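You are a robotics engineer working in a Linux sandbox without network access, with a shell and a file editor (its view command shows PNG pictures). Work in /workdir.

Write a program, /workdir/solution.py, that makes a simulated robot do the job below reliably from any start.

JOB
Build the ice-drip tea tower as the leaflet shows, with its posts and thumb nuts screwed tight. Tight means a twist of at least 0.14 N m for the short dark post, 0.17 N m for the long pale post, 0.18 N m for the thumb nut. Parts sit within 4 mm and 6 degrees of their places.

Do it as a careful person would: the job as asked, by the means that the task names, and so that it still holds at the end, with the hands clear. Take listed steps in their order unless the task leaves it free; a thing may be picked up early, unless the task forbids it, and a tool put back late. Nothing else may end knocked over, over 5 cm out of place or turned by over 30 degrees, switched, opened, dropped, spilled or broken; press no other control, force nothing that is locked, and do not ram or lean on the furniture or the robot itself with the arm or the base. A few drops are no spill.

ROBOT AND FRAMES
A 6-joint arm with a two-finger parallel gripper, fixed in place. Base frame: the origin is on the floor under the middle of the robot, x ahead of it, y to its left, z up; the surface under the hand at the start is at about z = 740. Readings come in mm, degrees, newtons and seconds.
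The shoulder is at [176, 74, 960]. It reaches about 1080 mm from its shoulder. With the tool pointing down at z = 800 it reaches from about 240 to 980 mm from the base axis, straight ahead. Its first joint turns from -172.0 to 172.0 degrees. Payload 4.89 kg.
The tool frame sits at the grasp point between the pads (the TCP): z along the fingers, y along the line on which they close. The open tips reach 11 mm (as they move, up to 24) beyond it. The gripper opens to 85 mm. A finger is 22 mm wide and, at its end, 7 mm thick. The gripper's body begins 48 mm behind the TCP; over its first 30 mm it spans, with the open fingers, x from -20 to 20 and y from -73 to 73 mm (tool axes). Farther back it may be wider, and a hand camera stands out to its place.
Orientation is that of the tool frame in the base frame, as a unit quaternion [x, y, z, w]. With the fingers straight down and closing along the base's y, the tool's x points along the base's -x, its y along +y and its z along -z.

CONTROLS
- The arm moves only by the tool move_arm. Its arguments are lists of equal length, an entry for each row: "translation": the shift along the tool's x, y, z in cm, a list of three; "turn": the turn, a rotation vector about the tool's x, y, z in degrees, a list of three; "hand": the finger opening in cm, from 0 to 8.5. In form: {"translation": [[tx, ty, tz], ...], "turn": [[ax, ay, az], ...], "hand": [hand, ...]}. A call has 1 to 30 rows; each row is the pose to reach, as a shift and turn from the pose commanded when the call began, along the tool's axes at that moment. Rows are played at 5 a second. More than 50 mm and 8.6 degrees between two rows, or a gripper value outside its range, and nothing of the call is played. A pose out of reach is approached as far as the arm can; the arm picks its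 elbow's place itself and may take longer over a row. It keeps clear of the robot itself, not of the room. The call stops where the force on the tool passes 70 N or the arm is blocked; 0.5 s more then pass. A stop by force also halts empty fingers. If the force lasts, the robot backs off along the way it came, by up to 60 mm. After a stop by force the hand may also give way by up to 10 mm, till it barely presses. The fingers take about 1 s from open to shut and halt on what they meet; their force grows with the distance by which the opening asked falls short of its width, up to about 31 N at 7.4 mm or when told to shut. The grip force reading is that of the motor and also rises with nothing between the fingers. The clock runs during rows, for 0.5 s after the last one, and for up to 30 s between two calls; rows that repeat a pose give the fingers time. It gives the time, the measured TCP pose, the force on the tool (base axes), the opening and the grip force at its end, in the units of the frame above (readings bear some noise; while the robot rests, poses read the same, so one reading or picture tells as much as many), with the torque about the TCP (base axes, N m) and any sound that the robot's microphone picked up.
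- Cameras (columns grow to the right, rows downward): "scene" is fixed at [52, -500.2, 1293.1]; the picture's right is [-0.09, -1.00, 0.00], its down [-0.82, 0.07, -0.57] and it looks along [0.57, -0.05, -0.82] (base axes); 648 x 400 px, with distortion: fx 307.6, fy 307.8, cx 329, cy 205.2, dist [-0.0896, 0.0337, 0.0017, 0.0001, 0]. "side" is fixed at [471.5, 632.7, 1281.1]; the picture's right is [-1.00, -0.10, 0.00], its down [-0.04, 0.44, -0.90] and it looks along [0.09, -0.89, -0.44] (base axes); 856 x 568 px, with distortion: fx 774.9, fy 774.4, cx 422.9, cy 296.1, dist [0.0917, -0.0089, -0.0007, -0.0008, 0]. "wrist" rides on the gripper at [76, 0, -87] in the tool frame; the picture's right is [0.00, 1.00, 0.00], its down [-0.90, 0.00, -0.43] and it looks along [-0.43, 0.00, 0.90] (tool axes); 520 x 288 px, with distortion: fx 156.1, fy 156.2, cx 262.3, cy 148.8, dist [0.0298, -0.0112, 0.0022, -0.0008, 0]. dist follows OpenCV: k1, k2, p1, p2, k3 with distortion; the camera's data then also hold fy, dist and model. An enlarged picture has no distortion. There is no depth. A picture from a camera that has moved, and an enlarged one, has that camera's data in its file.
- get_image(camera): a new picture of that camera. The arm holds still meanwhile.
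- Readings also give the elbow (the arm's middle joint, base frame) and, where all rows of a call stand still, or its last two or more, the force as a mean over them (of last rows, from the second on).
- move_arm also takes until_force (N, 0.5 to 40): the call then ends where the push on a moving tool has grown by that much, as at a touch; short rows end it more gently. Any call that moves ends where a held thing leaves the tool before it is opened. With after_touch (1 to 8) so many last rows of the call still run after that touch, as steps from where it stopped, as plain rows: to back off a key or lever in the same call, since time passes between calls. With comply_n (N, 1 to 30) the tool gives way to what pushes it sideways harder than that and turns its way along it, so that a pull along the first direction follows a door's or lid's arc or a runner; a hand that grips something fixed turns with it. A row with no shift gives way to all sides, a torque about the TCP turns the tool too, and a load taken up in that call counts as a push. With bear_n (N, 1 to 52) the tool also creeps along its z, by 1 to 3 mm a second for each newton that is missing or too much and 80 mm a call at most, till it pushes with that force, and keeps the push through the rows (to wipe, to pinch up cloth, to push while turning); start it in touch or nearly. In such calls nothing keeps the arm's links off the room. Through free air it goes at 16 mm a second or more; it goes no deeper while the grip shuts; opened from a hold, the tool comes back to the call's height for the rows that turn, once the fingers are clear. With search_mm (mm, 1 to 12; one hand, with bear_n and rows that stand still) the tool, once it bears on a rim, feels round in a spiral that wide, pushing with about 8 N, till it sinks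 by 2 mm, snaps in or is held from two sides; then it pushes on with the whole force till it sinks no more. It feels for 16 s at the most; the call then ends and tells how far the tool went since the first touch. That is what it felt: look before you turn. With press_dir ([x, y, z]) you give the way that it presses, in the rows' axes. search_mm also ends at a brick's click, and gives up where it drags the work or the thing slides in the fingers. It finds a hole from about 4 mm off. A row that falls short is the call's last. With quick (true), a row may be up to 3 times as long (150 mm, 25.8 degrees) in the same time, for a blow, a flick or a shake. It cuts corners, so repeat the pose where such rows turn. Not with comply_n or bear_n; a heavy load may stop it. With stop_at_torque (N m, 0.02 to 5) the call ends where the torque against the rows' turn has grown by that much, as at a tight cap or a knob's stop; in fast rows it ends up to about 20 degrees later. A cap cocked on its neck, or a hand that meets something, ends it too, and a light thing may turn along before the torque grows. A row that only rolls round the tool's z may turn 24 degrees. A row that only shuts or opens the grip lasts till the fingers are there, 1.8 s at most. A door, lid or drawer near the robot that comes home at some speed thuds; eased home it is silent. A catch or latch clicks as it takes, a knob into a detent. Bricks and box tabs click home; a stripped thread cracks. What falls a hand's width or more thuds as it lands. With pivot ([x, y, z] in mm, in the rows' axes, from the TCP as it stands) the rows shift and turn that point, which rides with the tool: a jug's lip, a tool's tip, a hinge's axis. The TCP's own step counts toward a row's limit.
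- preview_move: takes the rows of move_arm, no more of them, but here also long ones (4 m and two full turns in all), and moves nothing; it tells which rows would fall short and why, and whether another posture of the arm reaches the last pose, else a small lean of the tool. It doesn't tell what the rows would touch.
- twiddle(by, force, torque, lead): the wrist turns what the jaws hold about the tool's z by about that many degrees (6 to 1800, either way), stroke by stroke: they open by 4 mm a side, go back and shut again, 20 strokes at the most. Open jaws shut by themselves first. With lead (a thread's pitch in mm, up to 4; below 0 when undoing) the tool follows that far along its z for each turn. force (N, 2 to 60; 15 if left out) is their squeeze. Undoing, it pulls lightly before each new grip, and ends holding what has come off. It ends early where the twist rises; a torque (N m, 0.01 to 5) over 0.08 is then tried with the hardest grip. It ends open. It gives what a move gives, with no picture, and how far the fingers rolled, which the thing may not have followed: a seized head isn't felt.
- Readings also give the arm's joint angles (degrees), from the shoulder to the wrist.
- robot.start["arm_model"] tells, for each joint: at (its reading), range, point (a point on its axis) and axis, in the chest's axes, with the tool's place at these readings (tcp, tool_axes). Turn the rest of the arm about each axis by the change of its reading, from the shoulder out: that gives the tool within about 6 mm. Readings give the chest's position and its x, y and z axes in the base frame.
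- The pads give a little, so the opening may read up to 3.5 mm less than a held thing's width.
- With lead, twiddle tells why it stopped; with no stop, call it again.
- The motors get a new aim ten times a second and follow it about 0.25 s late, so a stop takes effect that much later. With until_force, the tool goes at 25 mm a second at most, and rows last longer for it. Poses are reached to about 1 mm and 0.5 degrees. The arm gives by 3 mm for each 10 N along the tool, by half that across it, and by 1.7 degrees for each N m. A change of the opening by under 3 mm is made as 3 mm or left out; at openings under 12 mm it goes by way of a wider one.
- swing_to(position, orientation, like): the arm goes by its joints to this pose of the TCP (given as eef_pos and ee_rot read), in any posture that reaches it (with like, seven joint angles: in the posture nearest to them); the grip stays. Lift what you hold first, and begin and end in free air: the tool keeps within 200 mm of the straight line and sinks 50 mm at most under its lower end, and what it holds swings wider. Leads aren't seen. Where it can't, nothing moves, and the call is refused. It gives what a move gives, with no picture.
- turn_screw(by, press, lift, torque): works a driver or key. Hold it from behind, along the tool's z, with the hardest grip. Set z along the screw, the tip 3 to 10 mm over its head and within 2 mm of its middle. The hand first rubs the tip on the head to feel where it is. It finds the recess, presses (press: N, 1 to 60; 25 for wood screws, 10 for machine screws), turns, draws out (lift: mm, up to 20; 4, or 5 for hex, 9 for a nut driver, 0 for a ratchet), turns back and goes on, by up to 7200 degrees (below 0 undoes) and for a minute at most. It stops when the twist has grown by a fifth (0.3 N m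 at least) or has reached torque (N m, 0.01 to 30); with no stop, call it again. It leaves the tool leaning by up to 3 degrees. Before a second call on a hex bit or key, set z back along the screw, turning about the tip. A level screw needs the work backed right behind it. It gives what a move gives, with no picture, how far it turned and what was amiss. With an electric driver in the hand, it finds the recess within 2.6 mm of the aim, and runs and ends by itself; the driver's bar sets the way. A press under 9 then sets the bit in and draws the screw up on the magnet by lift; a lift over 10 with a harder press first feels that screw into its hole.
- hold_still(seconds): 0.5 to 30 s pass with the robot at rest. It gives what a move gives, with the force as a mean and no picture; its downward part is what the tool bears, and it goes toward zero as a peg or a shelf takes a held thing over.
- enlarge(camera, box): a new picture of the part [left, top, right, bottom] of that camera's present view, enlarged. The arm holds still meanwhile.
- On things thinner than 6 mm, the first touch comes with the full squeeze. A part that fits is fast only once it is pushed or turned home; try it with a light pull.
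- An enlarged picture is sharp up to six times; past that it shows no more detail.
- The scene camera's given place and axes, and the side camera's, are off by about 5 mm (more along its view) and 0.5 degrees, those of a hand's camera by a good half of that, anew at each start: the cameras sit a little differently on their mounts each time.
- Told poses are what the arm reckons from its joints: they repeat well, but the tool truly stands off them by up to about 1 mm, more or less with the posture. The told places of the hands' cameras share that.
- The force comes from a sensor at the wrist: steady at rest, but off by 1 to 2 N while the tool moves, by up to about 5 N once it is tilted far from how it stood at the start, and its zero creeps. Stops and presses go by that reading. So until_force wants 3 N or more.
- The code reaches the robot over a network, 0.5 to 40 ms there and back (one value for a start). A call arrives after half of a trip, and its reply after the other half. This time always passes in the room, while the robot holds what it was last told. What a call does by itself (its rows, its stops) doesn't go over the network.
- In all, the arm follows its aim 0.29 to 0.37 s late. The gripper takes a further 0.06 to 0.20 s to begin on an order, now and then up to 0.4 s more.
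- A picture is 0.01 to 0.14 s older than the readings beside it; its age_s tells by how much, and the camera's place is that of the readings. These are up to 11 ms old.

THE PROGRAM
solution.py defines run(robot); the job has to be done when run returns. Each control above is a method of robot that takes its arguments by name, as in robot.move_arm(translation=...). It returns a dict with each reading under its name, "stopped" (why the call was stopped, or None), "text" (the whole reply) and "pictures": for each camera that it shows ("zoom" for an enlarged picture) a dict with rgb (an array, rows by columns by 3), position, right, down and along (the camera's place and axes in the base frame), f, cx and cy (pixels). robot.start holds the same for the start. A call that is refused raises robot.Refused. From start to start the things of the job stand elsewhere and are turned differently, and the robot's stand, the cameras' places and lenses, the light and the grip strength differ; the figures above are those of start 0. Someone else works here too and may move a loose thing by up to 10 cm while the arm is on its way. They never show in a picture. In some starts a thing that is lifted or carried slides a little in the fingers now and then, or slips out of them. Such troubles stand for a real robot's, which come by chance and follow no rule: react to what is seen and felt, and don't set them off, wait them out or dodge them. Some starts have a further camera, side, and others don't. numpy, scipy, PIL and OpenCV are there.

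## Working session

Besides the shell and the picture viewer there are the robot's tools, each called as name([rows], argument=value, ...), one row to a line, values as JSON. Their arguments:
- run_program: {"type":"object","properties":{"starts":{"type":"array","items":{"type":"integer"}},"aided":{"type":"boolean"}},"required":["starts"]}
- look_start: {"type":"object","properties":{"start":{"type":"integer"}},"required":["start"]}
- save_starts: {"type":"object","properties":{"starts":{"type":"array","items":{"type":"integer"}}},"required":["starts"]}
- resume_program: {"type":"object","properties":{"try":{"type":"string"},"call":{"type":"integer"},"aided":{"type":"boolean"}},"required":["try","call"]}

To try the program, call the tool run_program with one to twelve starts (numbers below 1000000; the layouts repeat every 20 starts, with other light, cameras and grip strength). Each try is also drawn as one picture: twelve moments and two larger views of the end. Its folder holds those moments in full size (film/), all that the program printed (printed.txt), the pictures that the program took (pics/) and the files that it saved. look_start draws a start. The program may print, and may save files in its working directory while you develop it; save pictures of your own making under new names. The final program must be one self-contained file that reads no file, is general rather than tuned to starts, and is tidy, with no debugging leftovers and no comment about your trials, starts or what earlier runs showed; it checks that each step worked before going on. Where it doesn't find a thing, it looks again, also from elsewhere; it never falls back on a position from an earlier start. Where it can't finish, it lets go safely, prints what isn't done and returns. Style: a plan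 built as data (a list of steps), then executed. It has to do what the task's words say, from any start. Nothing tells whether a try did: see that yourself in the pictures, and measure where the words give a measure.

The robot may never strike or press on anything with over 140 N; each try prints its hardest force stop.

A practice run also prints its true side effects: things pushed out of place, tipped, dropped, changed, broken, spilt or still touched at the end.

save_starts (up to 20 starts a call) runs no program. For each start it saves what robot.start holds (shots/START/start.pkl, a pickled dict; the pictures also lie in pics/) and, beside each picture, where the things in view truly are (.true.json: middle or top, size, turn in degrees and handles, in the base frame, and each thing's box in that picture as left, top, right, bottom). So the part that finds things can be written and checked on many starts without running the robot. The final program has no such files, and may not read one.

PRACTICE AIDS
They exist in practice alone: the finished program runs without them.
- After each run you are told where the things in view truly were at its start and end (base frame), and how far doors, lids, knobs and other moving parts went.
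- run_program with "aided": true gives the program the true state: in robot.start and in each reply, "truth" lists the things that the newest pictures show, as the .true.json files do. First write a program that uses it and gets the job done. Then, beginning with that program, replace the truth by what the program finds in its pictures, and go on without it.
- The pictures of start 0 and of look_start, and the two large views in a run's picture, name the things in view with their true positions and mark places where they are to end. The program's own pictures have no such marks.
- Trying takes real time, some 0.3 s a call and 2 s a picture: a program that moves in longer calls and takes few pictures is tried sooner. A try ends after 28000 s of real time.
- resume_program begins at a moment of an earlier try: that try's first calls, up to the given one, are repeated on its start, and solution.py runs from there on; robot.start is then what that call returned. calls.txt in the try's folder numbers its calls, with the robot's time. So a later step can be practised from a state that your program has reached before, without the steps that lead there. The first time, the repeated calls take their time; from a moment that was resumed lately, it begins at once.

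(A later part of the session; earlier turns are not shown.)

```bash
cd /workdir; cat src/a_geom.py src/b_arm.py src/c_shapes.py
```

```text
import collections
import functools
import itertools

import cv2
import numpy as np
from scipy import ndimage
from scipy.spatial.transform import Rotation

# ----------------------------------------------------------------------------
# Geometry: millimetres, degrees, 4 x 4 poses
# ----------------------------------------------------------------------------

X, Y, Z = np.eye(3)
TABLE = 740.0


def unit(v):
    v = np.asarray(v, float)
    return v / np.linalg.norm(v, axis=-1, keepdims=True)


def turn(vector):
    """Rotation matrix of a rotation vector in degrees."""
    return cv2.Rodrigues(np.radians(np.asarray(vector, float)))[0]


def turn_vector(rotation):
    return Rotation.from_matrix(rotation[:3, :3]).as_rotvec(degrees=True)


def pose(position=(0, 0, 0), rotation=None):
    t = np.eye(4)
    t[:3, 3] = position
    if rotation is not None:
        t[:3, :3] = rotation
    return t


def inverse(t):
    return np.linalg.inv(t)


def apply(t, points):
    return np.asarray(points, float) @ t[:3, :3].T + t[:3, 3]


def shifted(t, vector):
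    return pose(t[:3, 3] + vector, t[:3, :3])


def heading(angle):
    return np.array([np.cos(np.radians(angle)), np.sin(np.radians(angle)), 0.0])


def bearing(v):
    return float(np.degrees(np.arctan2(v[1], v[0])))


def wrap(angle, period=360.0):
    return (angle + period / 2) % period - period / 2


def angle_between(a, b):
    return float(np.degrees(np.arccos(np.clip(unit(a) @ unit(b), -1, 1))))


def flat_distance(a, b):
    return float(np.hypot(a[0] - b[0], a[1] - b[1]))


def hand_axes(yaw, lean=0.0):
    """Tool axes: fingers down, the camera facing `yaw`, the tips leaning that way by `lean`."""
    return turn(Z * yaw) @ turn(Y * (180.0 - lean))


# ----------------------------------------------------------------------------
# The arm
# ----------------------------------------------------------------------------

class Kinematics:
    """Closed-form kinematics of the arm in its elbow-up posture, sized from the robot's own model."""

    def __init__(self, start):
        model = start['arm_model']
        points = np.array(model['point']) + start['chest position']
        side = np.array(model['axis'][1])
        self.origin = points[0]
        self.upper = np.linalg.norm(np.cross(points[3] - points[1], side))
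        self.fore = np.linalg.norm(np.cross(points[4] - points[3], side))
        self.offset = (points[5] - points[0]) @ side
        self.elbow_offset = (points[3] - points[0]) @ side
        tcp = np.array(model['tcp']) + start['chest position']
        self.link = abs((tcp - points[5]) @ model['axis'][5])
        self.length = (tcp - points[5]) @ model['axis'][6]
        self.limits = np.array(model['range'])[[0, 1, 3, 4, 5, 6]]
        self.limits[0, 0] = -108.0      # farther round, the forearm would meet the robot's camera mast

    def forward(self, q):
        """The tool's pose, and the elbow and the three wrist joints' places."""
        swing = turn(Z * q[0])
        ahead, side = swing[:, 0], swing[:, 1]
        a, b = np.radians([q[1], q[1] + q[2]])
        elbow = self.origin + self.elbow_offset * side + self.upper * (np.sin(a) * ahead + np.cos(a) * Z)
        first = elbow + self.fore * (np.sin(b) * ahead + np.cos(b) * Z)
        second = first + (self.offset - self.elbow_offset) * side
        pitched = swing @ turn(Y * (q[1] + q[2] - q[3]))
        third = second + self.link * pitched[:, 0]
        axes = pitched @ turn(X * (90 - q[4])) @ turn(Y * 180) @ turn(Z * q[5])
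        return pose(third + self.length * axes[:, 2], axes), np.array([elbow, first, second, third])

    def solve(self, tool, margin=4.0):
        """Joint angles for a tool pose, or None where it is out of easy reach."""
        axis = tool[:3, 2]
        wrist = tool[:3, 3] - self.length * axis - self.origin
        radius = np.hypot(wrist[0], wrist[1])
        if radius < self.offset + 130:
            return None
        q0 = bearing(wrist) - np.degrees(np.arcsin(self.offset / radius))
        ahead, side = heading(q0), heading(q0 + 90)
        link = np.cross(axis, side)
        if np.linalg.norm(link) < 0.4:
            return None
        link = unit(link)
        pitch = np.degrees(np.arctan2(-link[2], link @ ahead))
        x, z = (wrist - self.link * link) @ ahead, (wrist - self.link * link)[2]
        bend = (x * x + z * z - self.upper ** 2 - self.fore ** 2) / (2 * self.upper * self.fore)
        if abs(bend) > np.cos(np.radians(10 + 2 * margin)):
            return None
        q2 = np.arccos(bend)
        q1 = np.arctan2(x, z) - np.arctan2(self.fore * np.sin(q2), self.upper + self.fore * bend)
        q1, q2 = np.degrees([q1, q2])
        q4 = np.degrees(np.arccos(np.clip(axis @ side, -1, 1)))
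        q = np.array([q0, q1, q2, q1 + q2 - pitch, q4, 0.0])
        q[5] = bearing(self.forward(q)[0][:3, :3].T @ tool[:3, 0])
        inside = np.all(q > self.limits[:, 0] + margin) and np.all(q < self.limits[:, 1] - margin)
        return q if inside else None


class Arm:
    """Moves the tool through absolute poses and keeps the latest readings."""

    def __init__(self, robot):
        self.robot = robot
        self.kin = Kinematics(robot.start)
        self.hand = float(min(robot.start['opening'], 85.0))
        self.note(robot.start)
        self.aim = self.tool.copy()

    def note(self, reply):
        self.tool = pose(reply['eef_pos'], Rotation.from_quat(reply['ee_rot']).as_matrix())
        self.opening = reply['opening']
        return reply

    def play(self, poses, hand=None, **options):
        """One call through these poses. Returns the reason why it ended early, or None."""
        if hand is not None:
            self.hand = float(np.clip(hand, 0, 85))
        steps = [inverse(self.aim) @ p for p in poses]
        reply = self.note(self.robot.move_arm(
            translation=[(s[:3, 3] / 10).tolist() for s in steps],
            turn=[turn_vector(s).tolist() for s in steps],
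            hand=[self.hand / 10] * len(steps), **options))
        off = inverse(poses[-1]) @ self.tool
        astray = np.linalg.norm(off[:3, 3]) > 2.5 or np.linalg.norm(turn_vector(off)) > 1.0
        stop = reply['stopped'] or reply.get('out of reach, approached as far as the arm can')
        self.aim = self.tool.copy() if stop or astray or 'bear_n' in options else poses[-1]
        return stop

    def follow(self, poses, hand=None, **options):
        """Plays any number of poses, in as many calls as it takes."""
        for first in range(0, len(poses), 20):
            stop = self.play(poses[first:first + 20], hand, **options)
            if stop:
                return stop
        return None

    @staticmethod
    def line(start, end, step=45.0, angle=8.0):
        shift, spin = end[:3, 3] - start[:3, 3], turn_vector(inverse(start) @ end)
        count = int(max(1, np.ceil(np.linalg.norm(shift) / step), np.ceil(np.linalg.norm(spin) / angle)))
        return [pose(start[:3, 3] + shift * s, start[:3, :3] @ turn(spin * s))
                for s in np.arange(1, count + 1) / count]

    def arc(self, start, end):
        """Poses between two reachable ones, with all joints turning evenly."""
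        a, b = self.kin.solve(start, -3.0), self.kin.solve(end, -3.0)
        if a is None or b is None:
            return self.line(start, end)
        count = 1
        while True:
            poses = [self.kin.forward(a + (b - a) * s)[0] for s in np.arange(1, count) / count] + [end]
            steps = [inverse(p) @ n for p, n in zip([start] + poses, poses)]
            size = max(max(np.linalg.norm(s[:3, 3]) / 47, np.linalg.norm(turn_vector(s)) / 8.2) for s in steps)
            if size <= 1 and np.abs(b - a).max() <= 12 * count:
                return poses
            count = max(count + 1, int(count * size))

    def move(self, target, hand=None, step=45.0, **options):
        return self.follow(self.line(self.aim, target, step), hand, **options)

    def twiddle(self, **options):
        """Turns what lies between the fingers. Returns how far they rolled, and whether the torque was reached."""
        reply = self.note(self.robot.twiddle(**options))
        self.aim, self.hand = self.tool.copy(), self.opening
        return abs(reply['fingers rolled']), 'torque asked for' in (reply['stopped'] or '')

    @property
    def gripping(self):
        return self.opening > self.hand + 2.5

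    def corrected(self, target):
        """The pose to ask for, so that the tool ends at the target despite its present error."""
        return pose(target[:3, 3] + (self.aim - self.tool)[:3, 3], self.aim[:3, :3] @ self.tool[:3, :3].T @ target[:3, :3])


# ----------------------------------------------------------------------------
# Shapes: stacks of prisms and cylinders, with the edges that a camera can see
# ----------------------------------------------------------------------------

def polygon(radius, corners, phase=0.0):
    return np.array([radius * heading(phase + 360.0 * i / corners)[:2] for i in range(corners)])


def rectangle(length, width):
    return np.array([[1, 1], [-1, 1], [-1, -1], [1, -1]]) * [length / 2, width / 2]


def prism_planes(corners, bottom, top):
    """Rows (a, b, c, d) with a x + b y + c z + d <= 0 inside the prism."""
    sides = np.roll(corners, -1, 0) - corners
    normals = unit(np.c_[sides[:, 1], -sides[:, 0]])
    walls = np.c_[normals, np.zeros(len(corners)), -(normals * corners).sum(1)]
    return np.vstack([walls, [0, 0, 1, -top], [0, 0, -1, bottom]])


def hidden(points, eye, solids, slack=0.6):
    """Which points lie behind or inside one of the convex solids, seen from the eye."""
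    result = np.zeros(len(points), bool)
    for planes in solids:
        here = points @ planes[:, :3].T + planes[:, 3] + slack
        there = planes[:, :3] @ eye + planes[:, 3] + slack
        crossing = here / np.where(np.abs(here - there) < 1e-9, 1e-9, here - there)
        enter = np.where(here > 0, np.where(there > 0, 2.0, crossing), 0.0).max(1)
        leave = np.where((here <= 0) & (there > 0), crossing, 1.0).min(1)
        result |= enter < leave
    return result


class Shape:
    """A thing's form. The origin is the middle of its foot, and z runs up its axis."""

    def __init__(self, spacing=3.0):
        self.spacing = spacing
        self.samples = np.zeros((0, 4, 3))      # point, tangent, and the two adjoining faces' normals
        self.skin = np.zeros((0, 2, 3))         # point and normal
        self.cylinders, self.solids = [], []
        self.corners = np.zeros((0, 3))
        self.height = self.radius = 0.0

    def add_edge(self, points, tangents, first, second):
        self.samples = np.vstack([self.samples, np.stack(np.broadcast_arrays(points, tangents, first, second), 1)])

    def add_skin(self, points, normals):
        self.skin = np.vstack([self.skin, np.stack(np.broadcast_arrays(points, normals), 1)])

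    def along(self, a, b):
        count = max(2, int(np.linalg.norm(b - a) / self.spacing))
        return a + (b - a) * ((np.arange(count) + 0.5) / count)[:, None]

    def around(self, radius):
        count = max(8, int(2 * np.pi * radius / self.spacing))
        return np.c_[polygon(1.0, count), np.zeros(count)]

    def circle(self, radius, z, face=None, wall=True, x=0.0):
        """A circular edge, seen where its flat face or its outer wall faces the camera."""
        out = self.around(radius)
        first = out if face is None else face * Z
        self.add_edge(out * radius + [x, 0, z], np.cross(Z, out), first, out if wall else first)
        return self

    def hole(self, radius, z, face=1, x=0.0):
        return self.circle(radius, z, face, False, x)

    def add_solid(self, corners, bottom, top):
        self.solids.append(prism_planes(corners, bottom, top))
        self.corners = np.vstack([self.corners] + [np.c_[corners, np.full(len(corners), z)] for z in (bottom, top)])
        self.height = max(self.height, top)
        self.radius = max(self.radius, np.linalg.norm(corners, axis=1).max())

    def cylinder(self, radius, bottom, top, ends=(-1, 1), x=0.0, skin=True):
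        self.add_solid(polygon(radius, 16) + [x, 0], bottom, top)
        self.cylinders.append((radius, self.along(np.array([x, 0, bottom]), np.array([x, 0, top]))))
        for face in ends:
            self.circle(radius, top if face > 0 else bottom, face, x=x)
        if skin:
            out = self.around(radius)[::3]
            for z in np.linspace(bottom, top, 2 + int(np.ceil((top - bottom) / 14)))[1:-1]:
                self.add_skin(out * radius + [x, 0, z], out)
        return self

    def face(self, radius, z, side=1):
        """Points on a flat ring that show the thing's colour."""
        self.add_skin(self.around(radius)[::2] * radius + Z * z, side * Z)
        return self

    def prism(self, corners, bottom, top, skin=True):
        self.add_solid(corners, bottom, top)
        normals = self.solids[-1][:len(corners), :3]
        points = np.c_[corners, np.zeros(len(corners))]
        for i, (a, b) in enumerate(zip(points, np.roll(points, -1, 0))):
            self.add_edge(self.along(a, b) + Z * top, unit(b - a), normals[i], Z)
            self.add_edge(self.along(a, b) + Z * bottom, unit(b - a), normals[i], -Z)
            self.add_edge(self.along(a + Z * bottom, a + Z * top), Z, normals[i], normals[i - 1])
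            if skin:
                self.add_skin(self.along((a + b) / 2 + Z * bottom, (a + b) / 2 + Z * top)[1::3], normals[i])
        return self

    def board(self, length, width, bottom, top, rows=2):
        self.prism(rectangle(length, width), bottom, top, skin=False)
        spots = np.array([[x * length, y * width, 0]
                          for x in np.linspace(-0.45, 0.45, 10) for y in np.linspace(-0.4, 0.4, rows)])
        self.add_skin(spots + Z * top, Z)
        self.add_skin(spots + Z * bottom, -Z)
        return self

    def join(self, other, place):
        """Adds the edges and the bulk of another shape that stands upright at this place."""
        self.samples = np.vstack([self.samples, other.samples @ place[:3, :3].T + np.outer([1, 0, 0, 0], place[:3, 3])])
        self.cylinders += [(radius, apply(place, axis)) for radius, axis in other.cylinders]
        self.solids += other.placed(place)
        self.corners = np.vstack([self.corners, apply(place, other.corners)])
        self.height, self.radius = self.corners[:, 2].max(), max(self.radius, other.radius)

    def edges(self, place, eye, covers=()):
        """Points and tangents of the edges seen from the eye when the thing is at this place."""
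        local = apply(inverse(place), eye)
        point, tangent, first, second = self.samples.transpose(1, 0, 2)
        rays = unit(local - point)
        facing = np.maximum((rays * first).sum(1), (rays * second).sum(1)) > 0.08
        points, tangents = [point[facing]], [tangent[facing]]
        for radius, axis in self.cylinders:
            out = (local - axis[0]) * [1, 1, 0]
            distance = np.linalg.norm(out)
            if distance > radius * 1.05:
                slant = radius / distance
                for side in (-1, 1):
                    outline = slant * out + side * np.sqrt(1 - slant ** 2) * np.cross(Z, out)
                    points.append(axis + radius * outline / distance)
                    tangents.append(np.broadcast_to(Z, axis.shape))
        points, tangents = np.vstack(points), np.vstack(tangents)
        seen = ~hidden(points, local, self.solids)
        points, tangents = apply(place, points[seen]), tangents[seen] @ place[:3, :3].T
        seen = ~hidden(points, eye, covers, -1.0)
        return points[seen], tangents[seen]

    def surface(self, place, eye, covers=()):
        """Points of the thing's surface seen from the eye."""
        local = apply(inverse(place), eye)
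        point, normal = self.skin.transpose(1, 0, 2)
        point = point[(unit(local - point) * normal).sum(1) > 0.3]
        point = apply(place, point[~hidden(point, local, self.solids)])
        return point[~hidden(point, eye, covers, -1.0)]

    def placed(self, place):
        return [planes @ inverse(place) for planes in self.solids]


STUD = 75.0         # the studs' distance from the tower's axis
BASE_TOP = 24.0
FOOT = 12.0         # the length of a post's brass foot


def post_shape(length):
    corners = polygon(14.43, 6, 30)
    shape = Shape().prism(corners, 0, length).cylinder(3.9, length, length + 19, (), skin=False)
    points = np.c_[corners, np.full(6, FOOT)]
    for a, b, normal in zip(points, np.roll(points, -1, 0), shape.solids[0][:, :3]):
        shape.add_edge(shape.along(a, b), unit(b - a), normal, normal)
    return shape.hole(3.1, length + 20).face(9, length).hole(4.5, 0, -1)


def glass_shape(bottom, top, bore, marks):
    shape = Shape().cylinder(28, bottom, top).hole(bore, top).face(12, top)
    for z in marks:
        shape.circle(27.9, z)
    return shape


def nut_shape():
    shape = Shape(2.0).cylinder(14.2, 0, 13.5, (-1,)).cylinder(12.2, 16.9, 17, (1,), skin=False)
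    return shape.face(8, 17).face(9, 0, -1).hole(4.5, 0, -1)


def needle_shape():
    shape = Shape(2.0).cylinder(9.9, 83.6, 98, (-1,)).cylinder(9.25, 101.9, 102, (1,), skin=False).face(5, 102)
    shape.cylinder(3, 4, 84, (), skin=False)
    shape.spacing = 0.6
    return shape.cylinder(2.5, 0, 1, (-1,), skin=False)


SHAPES = {
    'base': Shape(5.0).board(204, 116, 0, BASE_TOP).hole(29.5, BASE_TOP)
    .cylinder(3.9, BASE_TOP, 33, (), STUD, False).hole(3.1, 34, x=STUD)
    .cylinder(3.9, BASE_TOP, 33, (), -STUD, False).hole(3.1, 34, x=-STUD),
    'shelf': Shape(4.0).board(192, 54, 0, 10).hole(15.2, 10).hole(4.8, 10, x=STUD).hole(4.8, 10, x=-STUD),
    'rack': Shape(5.0).board(230, 68, 0, 32).hole(9, 32, x=-15).hole(9, 32, x=75),
    'pedestal': Shape(20.0).board(280, 340, 0, 100),
    'leaflet': Shape(8.0).board(300, 420, 0, 2, rows=8),
    'dark post': post_shape(78),
    'pale post': post_shape(94),
    'beaker': glass_shape(0, 66, 25.8, (18, 36, 54)),
    'ice funnel': glass_shape(26, 92, 25.3, (45, 63, 81)).cylinder(7.5, 0, 26, (), skin=False),
    'leaf funnel': Shape().cylinder(24, 26, 72).hole(21.3, 72).cylinder(7.5, 0, 26, (), skin=False),
    'ring': Shape().cylinder(21, 9, 18).cylinder(14.5, 0, 9, (), skin=False).hole(10.5, 18).face(16, 18)
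    .face(18, 9, -1).hole(8.3, 0, -1).hole(12.5, 0, -1),
    'basket': Shape().cylinder(24.5, 28, 36).cylinder(20, 4, 28, ()).cylinder(17.6, 0, 1, (-1,), skin=False)
    .hole(18.9, 36).face(21.7, 36).face(11, 0, -1),
    'plate': Shape().cylinder(22, 7, 16).cylinder(17.5, 0, 7, (), skin=False).hole(18, 16).face(20, 16).face(16, 16)
    .face(12, 0, -1).hole(16, 0, -1),
    'lid': Shape().cylinder(28, 7, 17).cylinder(24.3, 0, 7, (), skin=False).hole(7, 17).face(20, 17)
    .face(15, 0, -1).hole(22.5, 0, -1),
    'nut': nut_shape(),
    'needle': needle_shape(),
}
```

```bash
cd /workdir; cat src/d_view.py; cat src/f_room.py src/g_eyes.py
```

```text
# ----------------------------------------------------------------------------
# Pictures, and fitting shapes to their edges
# ----------------------------------------------------------------------------

class View:
    """One picture with its camera. `mount` corrects the told camera pose, `covers` are solids in the way."""

    def __init__(self, picture, mount, covers=()):
        axes = Rotation.from_matrix(np.column_stack([picture[k] for k in ('right', 'down', 'along')]))
        self.told = pose(picture['position'], axes.as_matrix())
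        self.mount, self.covers = mount, list(covers)
        self.f, self.centre = picture['f'], np.array([picture['cx'], picture['cy']])
        self.dist = picture.get('dist')
        self.rgb = cv2.GaussianBlur(picture['rgb'].astype(np.float32), (0, 0), 0.8)
        self.size = np.array(self.rgb.shape[1::-1])
        self.fields = {}

    @property
    def pose(self):
        return self.told @ self.mount

    @property
    def eye(self):
        return self.pose[:3, 3]

    def project(self, points, camera=None):
        local = apply(inverse(self.pose if camera is None else camera), points)
        flat = np.clip(local[..., :2] / np.maximum(local[..., 2:], 1e-3), -3, 3)
        if self.dist is not None:
            square = (flat ** 2).sum(-1, keepdims=True)
            flat = flat * (1 + self.dist[0] * square + self.dist[1] * square ** 2)
        return flat * self.f + self.centre

    def inside(self, pixels, margin=2.0):
        return np.all((pixels >= margin) & (pixels <= self.size - 1 - margin), -1)

    def scale(self, point):
        """Pixels to a millimetre at this point."""
        return self.f / max(apply(inverse(self.pose), point)[2], 30.0)

    @staticmethod
    def sample(image, pixels):
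        pixels = np.ascontiguousarray(pixels, np.float32)
        return cv2.remap(image, pixels, None, cv2.INTER_LINEAR, borderMode=cv2.BORDER_REPLICATE)

    def outline(self, shape, place, covers=()):
        """The shape's visible edge points, their pixels and the edges' normals in the picture."""
        points, tangents = shape.edges(place, self.eye, self.covers + list(covers))
        pixels = self.project(points)
        along = self.project(points + tangents * 0.1) - pixels + 1e-9
        return points, pixels, unit(along[:, ::-1] * [1, -1])

    def claimed(self, things, kind):
        """The pixels that known things take up, save for those that a part of this kind may stand in front of."""
        mask = np.zeros(self.rgb.shape[:2], np.uint8)
        for thing in things:
            if thing.kind.colour == kind.colour or kind.colour in ('grey', 'print') or thing.name == 'leaflet':
                if apply(inverse(self.pose), thing.corners)[:, 2].min() > 20:
                    cv2.fillConvexPoly(mask, cv2.convexHull(self.project(thing.corners).round().astype(np.int32)), 1)
        return cv2.dilate(mask, np.ones((7, 7), np.uint8)) > 0

    def field(self, blur):
        """Edge strength and doubled edge direction, as a vector of length up to one per pixel."""
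        blur = 2 ** (round(2 * np.log2(max(blur, 0.5))) / 2)
        if blur not in self.fields:
            logs = np.log(self.rgb + 14)
            dx, dy = (cv2.Sobel(logs, -1, i, 1 - i, scale=1 / 8) for i in (1, 0))
            vector = np.dstack([(dx * dx - dy * dy).mean(2), (2 * dx * dy).mean(2)])
            vector /= (dx * dx + dy * dy).mean(2, keepdims=True) + 0.02 ** 2
            self.fields[blur] = cv2.GaussianBlur(vector, (0, 0), blur) * np.hypot(1, blur / 1.6)
        return self.fields[blur]

    def match(self, pixels, normals, reach):
        """How far along each normal the likeliest edge lies, and how clear it is (0 to 1)."""
        steps = np.arange(-np.ceil(reach) - 1.5, np.ceil(reach) + 1.6, 0.5)
        side = normals[:, ::-1] * [1, -1]
        line = pixels[:, None] + steps[:, None] * normals[:, None]
        profile = sum(self.sample(self.rgb, line + s * side[:, None]) for s in (-1.2, 0, 1.2)) / 3
        slope = np.linalg.norm(profile[:, 2:] - profile[:, :-2], axis=2)
        contrast = slope[:, 1:-1] / (np.linalg.norm(profile[:, 2:-2], axis=2) + 24)
        before, middle, after = slope[:, :-2], slope[:, 1:-1], slope[:, 2:]
        clear = np.where((middle >= before) & (middle > after), contrast ** 2 / (contrast ** 2 + 0.02 ** 2), 0)
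        offsets = steps[2:-2] + 0.25 * (after - before) / np.maximum(2 * middle - before - after, 1e-6)
        best = (clear * np.exp(-0.7 * (steps[2:-2] / reach) ** 2)).argmax(1)
        rows = np.arange(len(pixels))
        return np.clip(offsets[rows, best], -reach - 1, reach + 1), clear[rows, best]


def nudged(place, frame, change):
    """The place after a small shift and turn, both given in the axes of `frame` and about its origin."""
    return frame @ pose(change[:3], turn(change[3:])) @ inverse(frame) @ place


def edge_pairs(view, shape, place, reach, covers=()):
    """Model points, the pixels of the edges found near them, the normals there, and weights."""
    points, pixels, normals = view.outline(shape, place, covers)
    keep = view.inside(pixels, 3)
    points, pixels, normals = points[keep], pixels[keep], normals[keep]
    if len(points) < 4:
        return None
    offsets, clear = view.match(pixels, normals, max(1.5, reach * view.scale(points.mean(0))))
    return points, pixels + offsets[:, None] * normals, normals, clear


def misfit(view, pairs, move=None, camera=None):
    points, found, normals, _ = pairs
    return ((view.project(points if move is None else apply(move, points), camera) - found) * normals).sum(1)


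def robust_step(residuals, weights, count, slack, spread, pull=None):
    """The change of `count` numbers that best lowers the residuals, outliers aside."""
    start = residuals(np.zeros(count))
    slopes = np.column_stack([(residuals(0.05 * e) - start) / 0.05 for e in np.eye(count)])
    change, pull = np.zeros(count), np.zeros(count) if pull is None else pull
    stiffness = 1 / np.asarray(slack, float) ** 2
    for width in (2 * spread, spread, spread):
        trust = weights / (1 + ((start + slopes @ change) / width) ** 2) ** 2
        change = np.linalg.solve(slopes.T @ (trust[:, None] * slopes) + np.diag(stiffness),
                                 -slopes.T @ (trust * start) - stiffness * pull)
    return change


REACHES = (3.0, 2.0, 1.2, 0.8, 0.6)


def refine(shape, place, views, slack, frame=None, covers=(), reaches=REACHES):
    """The place of the shape, fitted to the pictures.

    `slack` tells how freely it may shift and turn in `frame` (0: not at all), by default about its middle.
    """
    frame = pose(apply(place, Z * shape.height / 2)) if frame is None else frame
    free = np.flatnonzero(slack)
    total = np.zeros(len(free))

    def move(change):
        full = np.zeros(6)
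        full[free] = change
        return nudged(np.eye(4), frame, full)

    for reach in reaches:
        found = [(v, pairs) for v in views if (pairs := edge_pairs(v, shape, place, reach, covers)) is not None]
        if not found:
            break

        def residuals(change):
            return np.concatenate([misfit(v, pairs, move(change)) for v, pairs in found])

        width = max(0.8, 0.6 * reach * max(v.scale(frame[:3, 3]) for v, _ in found))
        change = robust_step(residuals, np.concatenate([pairs[3] for _, pairs in found]), len(free),
                             np.asarray(slack)[free], width, total)
        total += change
        place = move(change) @ place
    return place


def support(shape, place, views, covers=()):
    """The share of the shape's visible edges that the pictures bear out, and how many points that rests on."""
    hits = []
    for view in views:
        points, pixels, normals = view.outline(shape, place, covers)
        keep = view.inside(pixels, 3)
        if keep.sum() >= 4:
            width = max(1.2, 0.5 * view.scale(place[:3, 3]))
            offsets, clear = view.match(pixels[keep], normals[keep], width)
            doubled = np.c_[normals[:, 0] ** 2 - normals[:, 1] ** 2, 2 * normals[:, 0] * normals[:, 1]][keep]
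            vector = view.sample(view.field(0.5), (pixels[keep] + offsets[:, None] * normals[keep])[None])[0]
            aligned = np.clip((unit(vector + 1e-9) * doubled).sum(1), 0, 1) ** 2
            hits.append(clear * aligned * np.exp(-0.5 * (offsets / width) ** 2))
    hits = np.concatenate(hits) if hits else np.zeros(0)
    return (float(hits.mean()) if len(hits) else 0.0), len(hits)


def calibrate(mount, shape, place, views, seeming):
    """Corrects the hand camera's mount in place, on a thing that rests on the table. Returns the thing's place.

    `seeming` tells for each picture where the thing appears to be with the mount as it is.
    """
    for reach, spread in ((2, 20), (4, 3), (3, 2.4), (2, 1.6), (1.5, 1.2), (1, 0.9), (0.7, 0.9), (0.7, 0.9)):
        found = [(v, pairs, place @ inverse(own)) for v, own in zip(views, seeming)
                 if (pairs := edge_pairs(v, shape, own, reach)) is not None]

        def move(change):
            return nudged(np.eye(4), pose(place[:3, 3]), [change[6], change[7], 0, 0, 0, change[8]])

        def residuals(change):
            camera = mount @ pose(change[:3], turn(change[3:6]))
            return np.concatenate([misfit(v, pairs, move(change) @ back, v.told @ camera) for v, pairs, back in found])

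        change = robust_step(residuals, np.concatenate([pairs[3] for _, pairs, _ in found]), 9,
                             np.repeat([1.5, 0.2, 5.0], 3), spread,
                             np.r_[mount[:3, 3], turn_vector(mount), np.zeros(3)])
        place = move(change) @ place
        mount[:] = mount @ pose(change[:3], turn(change[3:6]))
        seeming = [place] * len(views)
    return place


# ----------------------------------------------------------------------------
# The hand's bulk, and keeping it clear of things
# ----------------------------------------------------------------------------

TRAVEL_LEVEL = TABLE + 128      # above every loose part, wherever it may have been put
UNDERSIDE = np.array([-Z] + [unit(heading(a + 50 * drop) - Z * drop) for a in range(0, 360, 36) for drop in (0, 0.6, 1.7)])


def tip_reach(opening):
    """How far the finger tips reach beyond the TCP."""
    return 24.0 - 57.15 * (0.9947 - np.sqrt(1 - (opening / 114.3 - 0.103) ** 2))


def box_points(low, high, spacing=10.0):
    lines = [np.linspace(a, b, 2 + int(abs(b - a) / spacing)) for a, b in zip(low, high)]
    points = np.stack(np.meshgrid(*lines), -1).reshape(-1, 3)
    return points[np.any(np.isclose(points, low) | np.isclose(points, high), axis=1)]


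def finger_boxes(opening):
    """The pad and the link behind it of one finger, as pairs of opposite corners in the tool frame."""
    half, tip = opening / 2, tip_reach(opening)
    return [((-11, half, tip - 38), (11, half + 8, tip)), ((-14, half + 2, tip - 62), (14, half + 30, tip - 36))]


@functools.lru_cache(maxsize=None)
def hand_points(opening):
    """Points on the pads, and on the rest of the hand with its camera, in the tool frame."""
    pad, link = (box_points(*box) for box in finger_boxes(opening))
    span = 66 + opening / 12
    knuckle = box_points((-20, opening / 2 + 8, -48), (20, span, -32))
    side = np.vstack([link, knuckle])
    body = [side, side * [1, -1, 1], box_points((-20, -span, -95), (20, span, -48), 12),
            box_points((-52, -16, -115), (-30, 16, -77), 12), box_points((60, -22, -115), (100, 22, -75), 12),
            box_points((38, -8, -125), (66, 8, -95), 12)]
    body += [np.c_[polygon(42, 16), np.full(16, z)] for z in range(-200, -80, 22)]
    return np.vstack([pad, pad * [1, -1, 1]]), np.vstack(body)


def hand_solids(tool, opening):
    """The parts of the hand that stand in its camera's way."""
    knuckle = (-20, opening * 0.3 + 6, -75), (20, opening / 2 + 44, tip_reach(opening) - 54)
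    solids = [prism_planes(rectangle(60, 146), -110, -62) @ inverse(tool)]
    for low, high in finger_boxes(opening) + [knuckle]:
        corners = rectangle(high[0] - low[0], high[1] - low[1]) + [0, (low[1] + high[1]) / 2]
        solids += [prism_planes(side * corners, low[2], high[2]) @ inverse(tool) for side in (1, -1)]
    return solids


def needed_rise(points, things, sideways, above):
    """How far the points must rise to keep these margins from the things and the table."""
    need = TABLE + above - points[:, 2].min()
    for thing in things:
        bound = np.hypot(thing.shape.radius, thing.shape.height / 2) + max(sideways, above) * 1.5
        near = points[np.hypot(*(points - thing.middle)[:, :2].T) < bound]
        for planes in thing.solids if len(near) else ():
            slope = np.where(np.abs(planes[:, 2]) < 1e-6, 1e-6, planes[:, 2])
            grown = planes[:, 3] - sideways * np.hypot(planes[:, 0], planes[:, 1]) - above * np.abs(slope)
            crossing = -(near @ planes[:, :3].T + grown) / slope
            top, bottom = crossing[:, slope > 0].min(1), crossing[:, slope < 0].max(1)
            need = max(need, top[top > bottom].max(initial=-np.inf))
    return need


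class Room:
    """The things as last seen, and the room that they leave for the arm."""

    def __init__(self, kin):
        self.kin = kin
        self.things = []
        self.pedestal = Thing(Kind('pedestal', 'slate', 1, 360, (0,)), pose([32, -82, TABLE]))

    def named(self, name):
        return [thing for thing in self.things if thing.name == name]

    def apart_from(self, *some):
        return [thing for thing in self.things if thing not in some]

    def arm_points(self, tool):
        """Points on the underside of the forearm and the wrist, or None where the pose is out of reach."""
        joints = self.kin.solve(tool, 1.0)
        if joints is None:
            return None
        elbow, first, second, third = self.kin.forward(joints)[1]
        forearm = [np.linspace(elbow, first, 14)[3:], first - 25 * unit(second - first)]
        wrist = [np.linspace(a - 25 * unit(b - a), b, 6) for a, b in ((first, second), (second, third))]
        wrist += [third - 25 * tool[:3, 2], third + 25 * tool[:3, 2]]
        return np.vstack([(np.vstack(centres)[:, None] + radius * UNDERSIDE).reshape(-1, 3)
                          for centres, radius in ((forearm, 62), (wrist, 50))])

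    def fits(self, tool, opening, margin, part=None, carried=False):
        """Whether the hand can come straight down to this pose at the part, keeping a margin from all else."""
        pads, body = (apply(tool, points) for points in hand_points(round(opening)))
        others, arm = self.apart_from(part) + [self.pedestal], self.arm_points(tool)
        return (arm is not None and needed_rise(pads, others, min(margin, 8), 0.5) <= 0
                and needed_rise(body, others, margin, max(margin, 6)) <= 0
                and needed_rise(arm, others, margin + 10, margin + 8) <= 0
                and (carried or part is None or needed_rise(body, [part], 2, 2) <= 0))

    def travel_rise(self, tool, opening, part=None, hold=None, margin=18.0):
        """How far this pose lies under the height at which the hand and its load may travel."""
        points = np.vstack(hand_points(round(opening)))
        if part is not None:
            points = np.vstack([points, apply(hold, np.vstack([part.shape.corners, part.shape.samples[::3, 0]]))])
        points, arm = apply(tool, points), self.arm_points(tool)
        if arm is not None:
            points = np.vstack([points, arm])
        return max(needed_rise(points, self.apart_from(part), margin, margin), TRAVEL_LEVEL - points[:, 2].min())


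# ----------------------------------------------------------------------------
# The hand camera
# ----------------------------------------------------------------------------

class Camera:
    """Takes enlarged pictures with the hand camera, and keeps its calibration."""

    def __init__(self, robot, arm):
        self.robot, self.arm = robot, arm
        self.mount = np.eye(4)
        self.whole = View(robot.start['pictures']['wrist'], self.mount)
        self.on_tool = inverse(arm.tool) @ self.whole.told
        self.bias = np.zeros(3)

    def take(self, box):
        view = View(self.robot.enlarge(camera='wrist', box=box)['pictures']['zoom'], self.mount,
                    hand_solids(self.arm.tool, self.arm.opening))
        view.tool = self.arm.tool
        view.told[:3, 3] -= self.bias
        return view

    def frame(self, points, margin):
        """A picture that shows these points with a margin around them."""
        camera = self.arm.tool @ self.on_tool
        around = np.vstack([np.eye(3), -np.eye(3)]) * margin
        pixels = self.whole.project((np.reshape(points, (-1, 1, 3)) + around).reshape(-1, 3), camera)
        size = self.whole.size
        low, high = np.clip(pixels.min(0), 0, size), np.clip(pixels.max(0), 0, size)
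        span = np.round(size * np.clip(((high - low) / size).max(), 1 / 6, 1))
        corner = np.clip(np.round((low + high - span) / 2), 0, size - span)
        return self.take([int(v) for v in (*corner, *(corner + span))])

    def agree_with_arm(self, views):
        """Removes the fixed offset between the camera's told places and the tool's."""
        rows = np.vstack([np.hstack([view.tool[:3, :3], np.eye(3)[:, :2]]) for view in views])
        offsets = np.concatenate([view.told[:3, 3] - view.tool[:3, 3] for view in views])
        found = np.linalg.lstsq(rows, offsets, rcond=None)[0]
        self.on_tool[:3, 3], bias = found[:3], np.append(found[3:], 0.0)
        self.bias += bias
        for view in views:
            view.told[:3, 3] -= bias

    def footprint(self, tool, box, places):
        """Which of these places a picture of the box would show from this tool pose."""
        pixels = self.whole.project(places, tool @ self.on_tool)
        return np.all((pixels > np.add(box[:2], 14)) & (pixels < np.subtract(box[2:], 14)), -1)
```

```bash
cd /workdir; cat src/e_find.py
```

```text
# ----------------------------------------------------------------------------
# Finding things
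# ----------------------------------------------------------------------------

CELL = 4.0
GRID = np.stack([*np.meshgrid(np.arange(-1100, 1400, CELL), np.arange(-1300, 1300, CELL), indexing='ij')], -1)
GRID = np.dstack([GRID, np.full(GRID.shape[:2], TABLE)])


def chroma(rgb):
    logs = np.log(rgb + 6.0)
    return np.stack([logs[..., 0] - logs[..., 1], logs[..., 2] - logs[..., 1]], -1)


def table_chroma(rgb):
    """The chroma of the table: a grey that many of the brighter pixels share, less yellow than floor and walls."""
    values = chroma(rgb[rgb[..., 1] > 45])
    counts, *sides = np.histogram2d(*values.T, bins=(40, 32), range=[[-0.2, 0.2], [-0.3, 0.02]])
    counts = ndimage.gaussian_filter(counts, 1.5) * np.exp(sides[1][1:] / 0.06)
    grey = np.array([side[i] + 0.005 for side, i in zip(sides, np.unravel_index(counts.argmax(), counts.shape))])
    for _ in range(2):
        grey = np.median(values[np.linalg.norm(values - grey, axis=1) < 0.06], axis=0)
    return grey


def largest_patch(mask):
    labels, count = ndimage.label(mask)
    return labels == 1 + np.bincount(labels.ravel(), minlength=2)[1:].argmax()


def table_votes(view, grey):
    """For each cell of the grid: above zero where the picture shows bare table, below where it shows other things."""
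    pixels = view.project(GRID)
    rgb = view.sample(view.rgb, pixels)
    bare = (np.linalg.norm(chroma(rgb) - grey, axis=-1) < 0.09) & (rgb[..., 1] > 35)
    return view.inside(pixels) * np.where(bare, 1, -0.6)


def table_top(votes):
    """The cells that the table's top covers, as far as it has been seen."""
    bare = largest_patch(ndimage.binary_opening(votes > 0, iterations=5))
    top = np.zeros(bare.shape, np.uint8)
    if bare.any():
        cv2.fillConvexPoly(top, cv2.convexHull(np.argwhere(bare)[:, ::-1].astype(np.int32)), 1)
    return top > 0


def ramp(values, zero, one):
    return np.clip((values - zero) / (one - zero), 0, 1)


# How well a pixel suits a colour, from its red and blue (both against the table's) and its brightness.
COLOURS = {
    'red': lambda r, b, light: ramp(r, 0.45, 0.7) * ramp(b + 0.6 * r, -0.05, 0.15),
    'blue': lambda r, b, light: ramp(b, 0.07, 0.2),
    'glass': lambda r, b, light: ramp(r, -0.025, -0.07) * ramp(b, 0.2, 0.1),
    'brown': lambda r, b, light: ramp(r, 0.12, 0.24) * ramp(b + 1.5 * r, -0.08, 0.05) * ramp(b + 0.45 * r, 0.2, 0.05),
    'pale': lambda r, b, light: ramp(r, 0.07, 0.13) * ramp(b + 1.2 * r, 0.05, -0.03) * ramp(b, -0.9, -0.65),
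    'brass': lambda r, b, light: ramp(b + 2.2 * np.maximum(r, 0), -0.03, -0.2) * ramp(b, -0.15, -0.3),
    'grey': lambda r, b, light: ramp(np.abs(r - 0.05), 0.13, 0.08) * ramp(np.abs(b + 0.05), 0.2, 0.12),
    'slate': lambda r, b, light: ramp(np.abs(r - 0.04), 0.14, 0.08) * ramp(np.abs(b), 0.2, 0.12) * ramp(light, 1.1, 0.5),
    'print': lambda r, b, light: ramp(np.abs(r - 0.07), 0.09, 0.04) * ramp(np.abs(b + 0.07), 0.2, 0.12),
    'black': lambda r, b, light: ramp(light, 0.55, 0.3) * ramp(r, 0.45, 0.3),
}


class Kind:
    """What the parts of one name share: colour, number, the turn after which they look the same, ways to rest."""

    def __init__(self, name, colour, count, symmetry, tilts, rare_tilts=(), shape=None):
        self.name, self.colour, self.count, self.symmetry = name, colour, count, symmetry
        self.tilts, self.rare_tilts = tilts, rare_tilts
        self.shape = shape or SHAPES[name]


KINDS = {kind.name: kind for kind in (
    Kind('base', 'slate', 1, 180, (0,)),
    Kind('rack', 'pale', 1, 360, (0,)),
    Kind('shelf', 'brown', 2, 180, (0,)),
    Kind('leaflet', 'print', 1, 360, (60,)),
    Kind('ring', 'red', 2, 0, (0,), (180, 54)),
    Kind('plate', 'blue', 1, 0, (0,), (180, 90)),
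    Kind('dark post', 'brown', 2, 60, (90,), (0,)),
    Kind('lid', 'brown', 1, 0, (0,), (180, 90)),
    Kind('pale post', 'pale', 2, 60, (0,), (90,)),
    Kind('nut', 'brass', 2, 0, (0,), (180, 90)),
    Kind('beaker', 'glass', 1, 0, (0,), (90, 180)),
    Kind('ice funnel', 'glass', 1, 0, (0, 90), (51, 180)),
    Kind('basket', 'grey', 1, 0, (0,), (78, 180)),
    Kind('leaf funnel', 'grey', 1, 0, (0, 90, 57), (180,)),
    Kind('needle', 'black', 1, 0, (0,), (85,)),
)}
SURE = 0.6      # a score above which no better candidate is sought
RAISED = {'shelf': 12.0, 'needle': 5.0}     # by the slats and by the rack's floor


class Thing:
    def __init__(self, kind, place, score=1.0):
        self.kind, self.name, self.shape = kind, kind.name, kind.shape
        self.place, self.score = place, score

    @property
    def middle(self):
        return apply(self.place, Z * self.shape.height / 2)

    @property
    def tilt(self):
        return angle_between(self.place[:3, 2], Z)

    @property
    def fallen(self):
        return self.tilt > 20

    @property
    def lying(self):
        return self.fallen and self.tilt < 160

    @property
    def corners(self):
        return apply(self.place, self.shape.corners)

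    @property
    def solids(self):
        return self.shape.placed(self.place)


def solids_near(things, point):
    return [solid for thing in things if flat_distance(thing.middle, point) < 120 + thing.shape.radius
            for solid in thing.solids]


def clearance(points, solids):
    """How far each point lies outside the nearest of the convex solids (a little less near corners)."""
    result = np.full(points.shape[:-1], np.inf)
    for planes in solids:
        result = np.minimum(result, (points @ planes[:, :3].T + planes[:, 3]).max(-1))
    return result


def resting(kind, spot, yaw, tilt, floor=TABLE):
    """The place of a part that rests on the floor with its middle over the spot."""
    rotation = turn(Z * yaw) @ turn(Y * tilt)
    middle = rotation[:, 2] * kind.shape.height / 2
    lowest = (kind.shape.corners @ rotation[2]).min()
    return pose([spot[0] - middle[0], spot[1] - middle[1], floor - lowest], rotation)


class Finder:
    """Looks for parts in pictures: colour proposes spots, edges settle the place."""

    def __init__(self, grey, table):
        self.grey = grey
        self.cells = table
        self.box = ndimage.find_objects(table.astype(int))[0]

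    def on_table(self, points):
        cells = np.clip(((points - GRID[0, 0])[..., :2] / CELL).round().astype(int), 0, np.array(GRID.shape[:2]) - 1)
        return self.cells[cells[..., 0], cells[..., 1]]

    def tint(self, view, colour):
        """How well each pixel of the view suits the colour."""
        if 'shades' not in view.fields:
            shades = chroma(view.rgb) - self.grey
            bare = (np.linalg.norm(shades, axis=2) < 0.06) & (view.rgb[..., 1] > 35)
            level = 100.0
            if bare.mean() > 0.15:
                shades, level = shades - np.median(shades[bare], axis=0), np.percentile(view.rgb[bare, 1], 65)
            view.fields['shades'] = shades[..., 0], shades[..., 1], view.rgb[..., 1] / level
        if colour not in view.fields:
            values = COLOURS[colour](*view.fields['shades']).astype(np.float32)
            if colour == 'print':
                busy = cv2.GaussianBlur(np.linalg.norm(view.field(0.5), axis=2), (0, 0), 8)
                values = np.minimum(1, 1.5 * cv2.GaussianBlur(values, (0, 0), 4)) * ramp(busy, 0.15, 0.35)
            view.fields[colour] = values.astype(np.float32)
        return view.fields[colour]

    def spots(self, kind, height, views, others, area=None):
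        """Spots that are worth a closer search, the likeliest first."""
        places = GRID[self.box] + Z * height
        free = self.cells[self.box].copy()
        if area is not None:
            free &= np.linalg.norm((places - area[0])[..., :2], axis=-1) < area[1]
        points = places[free]
        total, seen = np.zeros((2, len(points)))
        for view in views:
            pixels = view.project(points)
            values = self.tint(view, kind.colour) * ~view.claimed(others, kind)
            if kind.colour == 'grey':
                values = values * np.linalg.norm(view.field(0.5), axis=2) ** 2
            inside = view.inside(pixels)
            behind = view.eye + (points[inside] - view.eye) * (view.eye[2] - TABLE) / (view.eye[2] - TABLE - height)
            weight = np.where(self.on_table(behind), 1.0, 0.15)
            total[inside] += weight * values[tuple(pixels[inside].round().astype(int).T[::-1])]
            seen += inside
        likely = np.zeros(free.shape)
        likely[free] = total / (seen + 0.3)
        size = min(kind.shape.radius, 50.0) * 0.6 / CELL
        likely = ndimage.gaussian_filter(likely, size) - 0.7 * ndimage.gaussian_filter(likely, 4 * size)
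        peaks = (likely == ndimage.maximum_filter(likely, int(3 * size) | 1)) & free & (likely > 0.02)
        return places[peaks][np.argsort(-likely[peaks])]

    @staticmethod
    def best_views(point, views, count=4):
        def framing(view):
            pixel = view.project(point)
            return min(40.0, np.minimum(pixel, view.size - pixel).min() / view.scale(point)) + view.scale(point)
        return [v for v in sorted(views, key=framing, reverse=True)[:count] if framing(v) > 0]

    def sweep(self, kind, place, views, radius, step, covers=(), plane=(X, Y)):
        """The best shift of the place in the plane within the radius, and its merit."""
        line = np.arange(-radius, radius + 0.1, step)
        shifts = np.array([[x, y] for x in line for y in line if x * x + y * y <= 1.2 * radius ** 2]) @ plane
        edge, edges, tint, tints = np.zeros((4, len(shifts)))
        for view in views:
            points, _, normals = view.outline(kind.shape, place, covers)
            if len(points) > 3:
                some = slice(None, None, 1 + len(points) // 90)
                doubled = np.c_[normals[:, 0] ** 2 - normals[:, 1] ** 2, 2 * normals[:, 0] * normals[:, 1]][some]
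                pixels = view.project(points[some] + shifts[:, None])
                field = view.field(0.45 * step * view.scale(place[:3, 3]))
                edge += ((view.sample(field, pixels) * doubled).sum(2) * view.inside(pixels)).sum(1)
                edges += view.inside(pixels).sum(1)
            points = kind.shape.surface(place, view.eye, view.covers + list(covers))
            if len(points):
                pixels = view.project(points + shifts[:, None])
                tint += (view.sample(self.tint(view, kind.colour), pixels) * view.inside(pixels)).sum(1)
                tints += view.inside(pixels).sum(1)
        merit = edge / (edges + 15) + 0.4 * tint / (tints + 3)
        return shifted(place, shifts[merit.argmax()]), merit.max()

    def judge(self, kind, place, views, covers=()):
        """From 0 to 1: how well edges and colour bear out a part at this place."""
        share, count = support(kind.shape, place, views, covers)
        tints = [np.zeros(0)]
        for view in views:
            pixels = view.project(kind.shape.surface(place, view.eye, view.covers + list(covers)))
            if view.inside(pixels).any():
                tints.append(view.sample(self.tint(view, kind.colour), pixels[view.inside(pixels)][None])[0])
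        tints = np.concatenate(tints)
        colour = (tints.sum() + 0.5) / (len(tints) + 1)
        return share * count / (count + 6) * float(ramp(colour, 0.05, 0.5))

    def settle(self, kind, place, views, others):
        """A part refined from a place that is right to a few millimetres, still resting as it does."""
        covers = solids_near(others, place[:3, 3])
        round_ = kind.symmetry == 0 and abs(place[2, 2]) > 0.99
        lean = 0.4 * (kind.name == 'needle')
        slack = [8, 8, 0, lean, lean, 0 if round_ else 8]
        coarse = (9.0, 6.0, 4.0) if kind.shape.radius > 200 else ()
        place = refine(kind.shape, place, views, slack, covers=covers, reaches=coarse + REACHES)
        return Thing(kind, place, self.judge(kind, place, views, covers))

    def seek(self, kind, place, views, others, radius):
        """The like, from a place that may be off by as much as the radius."""
        swept = self.sweep(kind, place, views, radius, radius / 9, solids_near(others, place[:3, 3]))[0]
        return max((self.settle(kind, start, views, others) for start in (place, swept)), key=lambda thing: thing.score)

    def search(self, kind, spot, tilt, floor, views, others):
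        """The part that best explains the pictures near the spot, with this tilt."""
        size = kind.shape.radius
        radius, step, stride = (170, 14, 6) if size > 200 else (45, 5, 6) if size > 60 else (24, 4, 12)
        period = kind.symmetry if tilt % 180 == 0 else 360
        yaws = np.arange(0, max(period, 1), stride)
        if kind.name == 'leaflet':
            yaws = bearing(-spot) + np.arange(-60, 61, stride)
        views = self.best_views(np.array([*spot[:2], floor + 20]), views)
        tried = [self.sweep(kind, resting(kind, spot, yaw, tilt, floor), views[:3], radius, step) for yaw in yaws]
        tried.sort(key=lambda item: -item[1])
        found = [self.settle(kind, self.sweep(kind, place, views, step, step / 2)[0], views, others)
                 for place, _ in tried[:3]]
        best = max(found, key=lambda thing: thing.score)
        if tilt == 90 or kind.name == 'rack':
            body = pose(apply(best.place, kind.shape.skin[:, 0]).mean(0))
            other = self.sweep(kind, nudged(best.place, body, [0, 0, 0, 0, 0, 180]), views, 12, 2)[0]
            best = max(best, self.settle(kind, other, views, others), key=lambda thing: thing.score)
        return best

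    def candidates(self, kind, tilts, views, others, area=None, floor=None, limit=4, enough=1):
        """Places where a part of this kind may be, the best first."""
        found = []
        for tilt in tilts:
            level = TABLE + RAISED.get(kind.name, 0) * (tilt == 0) if floor is None else floor
            place = resting(kind, (0, 0), 0, tilt, level)
            height = min(np.percentile(apply(place, kind.shape.skin[:, 0])[:, 2], 70), level + 90) - TABLE
            for spot in self.spots(kind, height, views, others, area)[:limit]:
                sure = [t for t in found if t.score > SURE]
                if len(sure) < enough and not any(flat_distance(t.middle, spot) < 25 for t in sure):
                    thing = self.search(kind, spot, tilt, level, views, others)
                    if not any(overlap(thing, other) for other in others + sure):
                        found.append(thing)
        return sorted(found, key=lambda thing: -thing.score)

    def inventory(self, views, things, kinds, least):
        """Adds to the things what the pictures show of these kinds. Returns the doubtful candidates."""
        doubtful = []
        for kind in kinds:
            while lacking := kind.count - sum(t.kind is kind for t in things):
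                found = self.candidates(kind, kind.tilts, views, things, enough=lacking)
                if not found or found[0].score < least:
                    doubtful += found[:lacking + 2]
                    break
                for thing in found[:lacking]:
                    if thing.score >= least and not any(overlap(thing, other) for other in things):
                        things.append(thing)
        return doubtful

    def propped(self, thing, views, others):
        """The thing with its height and tilt left free, where that explains the pictures clearly better."""
        kind, covers = thing.kind, solids_near(others, thing.middle)
        step = min(15.0, 500 / max(kind.shape.radius, kind.shape.height / 2))
        best, bar = thing, thing.score + 0.06
        for tip in [np.zeros(3)] + [size * step * heading(a) for size in (1, 2) for a in range(0, 360, 60)]:
            place = nudged(thing.place, pose(thing.middle), [0, 0, 0, *tip])
            place = shifted(place, Z * (thing.corners[:, 2].min() - apply(place, kind.shape.corners)[:, 2].min()))
            place = self.sweep(kind, place, views, 12, 2, covers)[0]
            place = refine(kind.shape, place, views, [6, 6, 6, 8, 8, 8], covers=covers, reaches=(4.0,) + REACHES)
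            score = self.judge(kind, place, views, covers)
            if score > bar and apply(place, kind.shape.corners)[:, 2].min() > TABLE - 3:
                best, bar = Thing(kind, place, score), score
        return best

    def locate(self, kind, views, others, area, guesses=()):
        """A part that may have come to rest anyhow in the area (a spot and a radius), or None."""
        floors = [(level, None) for level in sorted({TABLE, TABLE + RAISED.get(kind.name, 0)})]
        floors += [(other.corners[:, 2].max() - 10 * (other.name == 'base'), other) for other in others
                   if other.name in ('base', 'rack', 'shelf') and flat_distance(other.middle, area[0]) < 100 + area[1]]
        found = [self.settle(kind, place, views, others) for place in guesses]
        for floor, under in floors:
            if not any(thing.score > SURE for thing in found):
                things = self.candidates(kind, kind.tilts + kind.rare_tilts, views, others, area, floor)
                found += [thing for thing in things
                          if under is None or clearance(np.append(thing.middle[:2], floor - 1), under.solids) < 0]

        def merit(thing):
            return thing.score - 0.06 * (thing.tilt > 150)

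        found.sort(key=merit, reverse=True)
        found = [self.propped(thing, views, others) for thing in found[:1 if found and found[0].score > SURE else 3]]
        return max((thing for thing in found if merit(thing) > 0.35), key=merit, default=None)


def overlap(a, b):
    """Whether two things cannot both be where they are thought to be."""
    if {a.name, b.name} == {'needle', 'rack'}:
        return False
    return any(clearance(apply(p.place, np.vstack([p.shape.skin[:, 0], Z * p.shape.height * 0.7])), q.solids).min() < -2.5
               for p, q in ((a, b), (b, a)))
```

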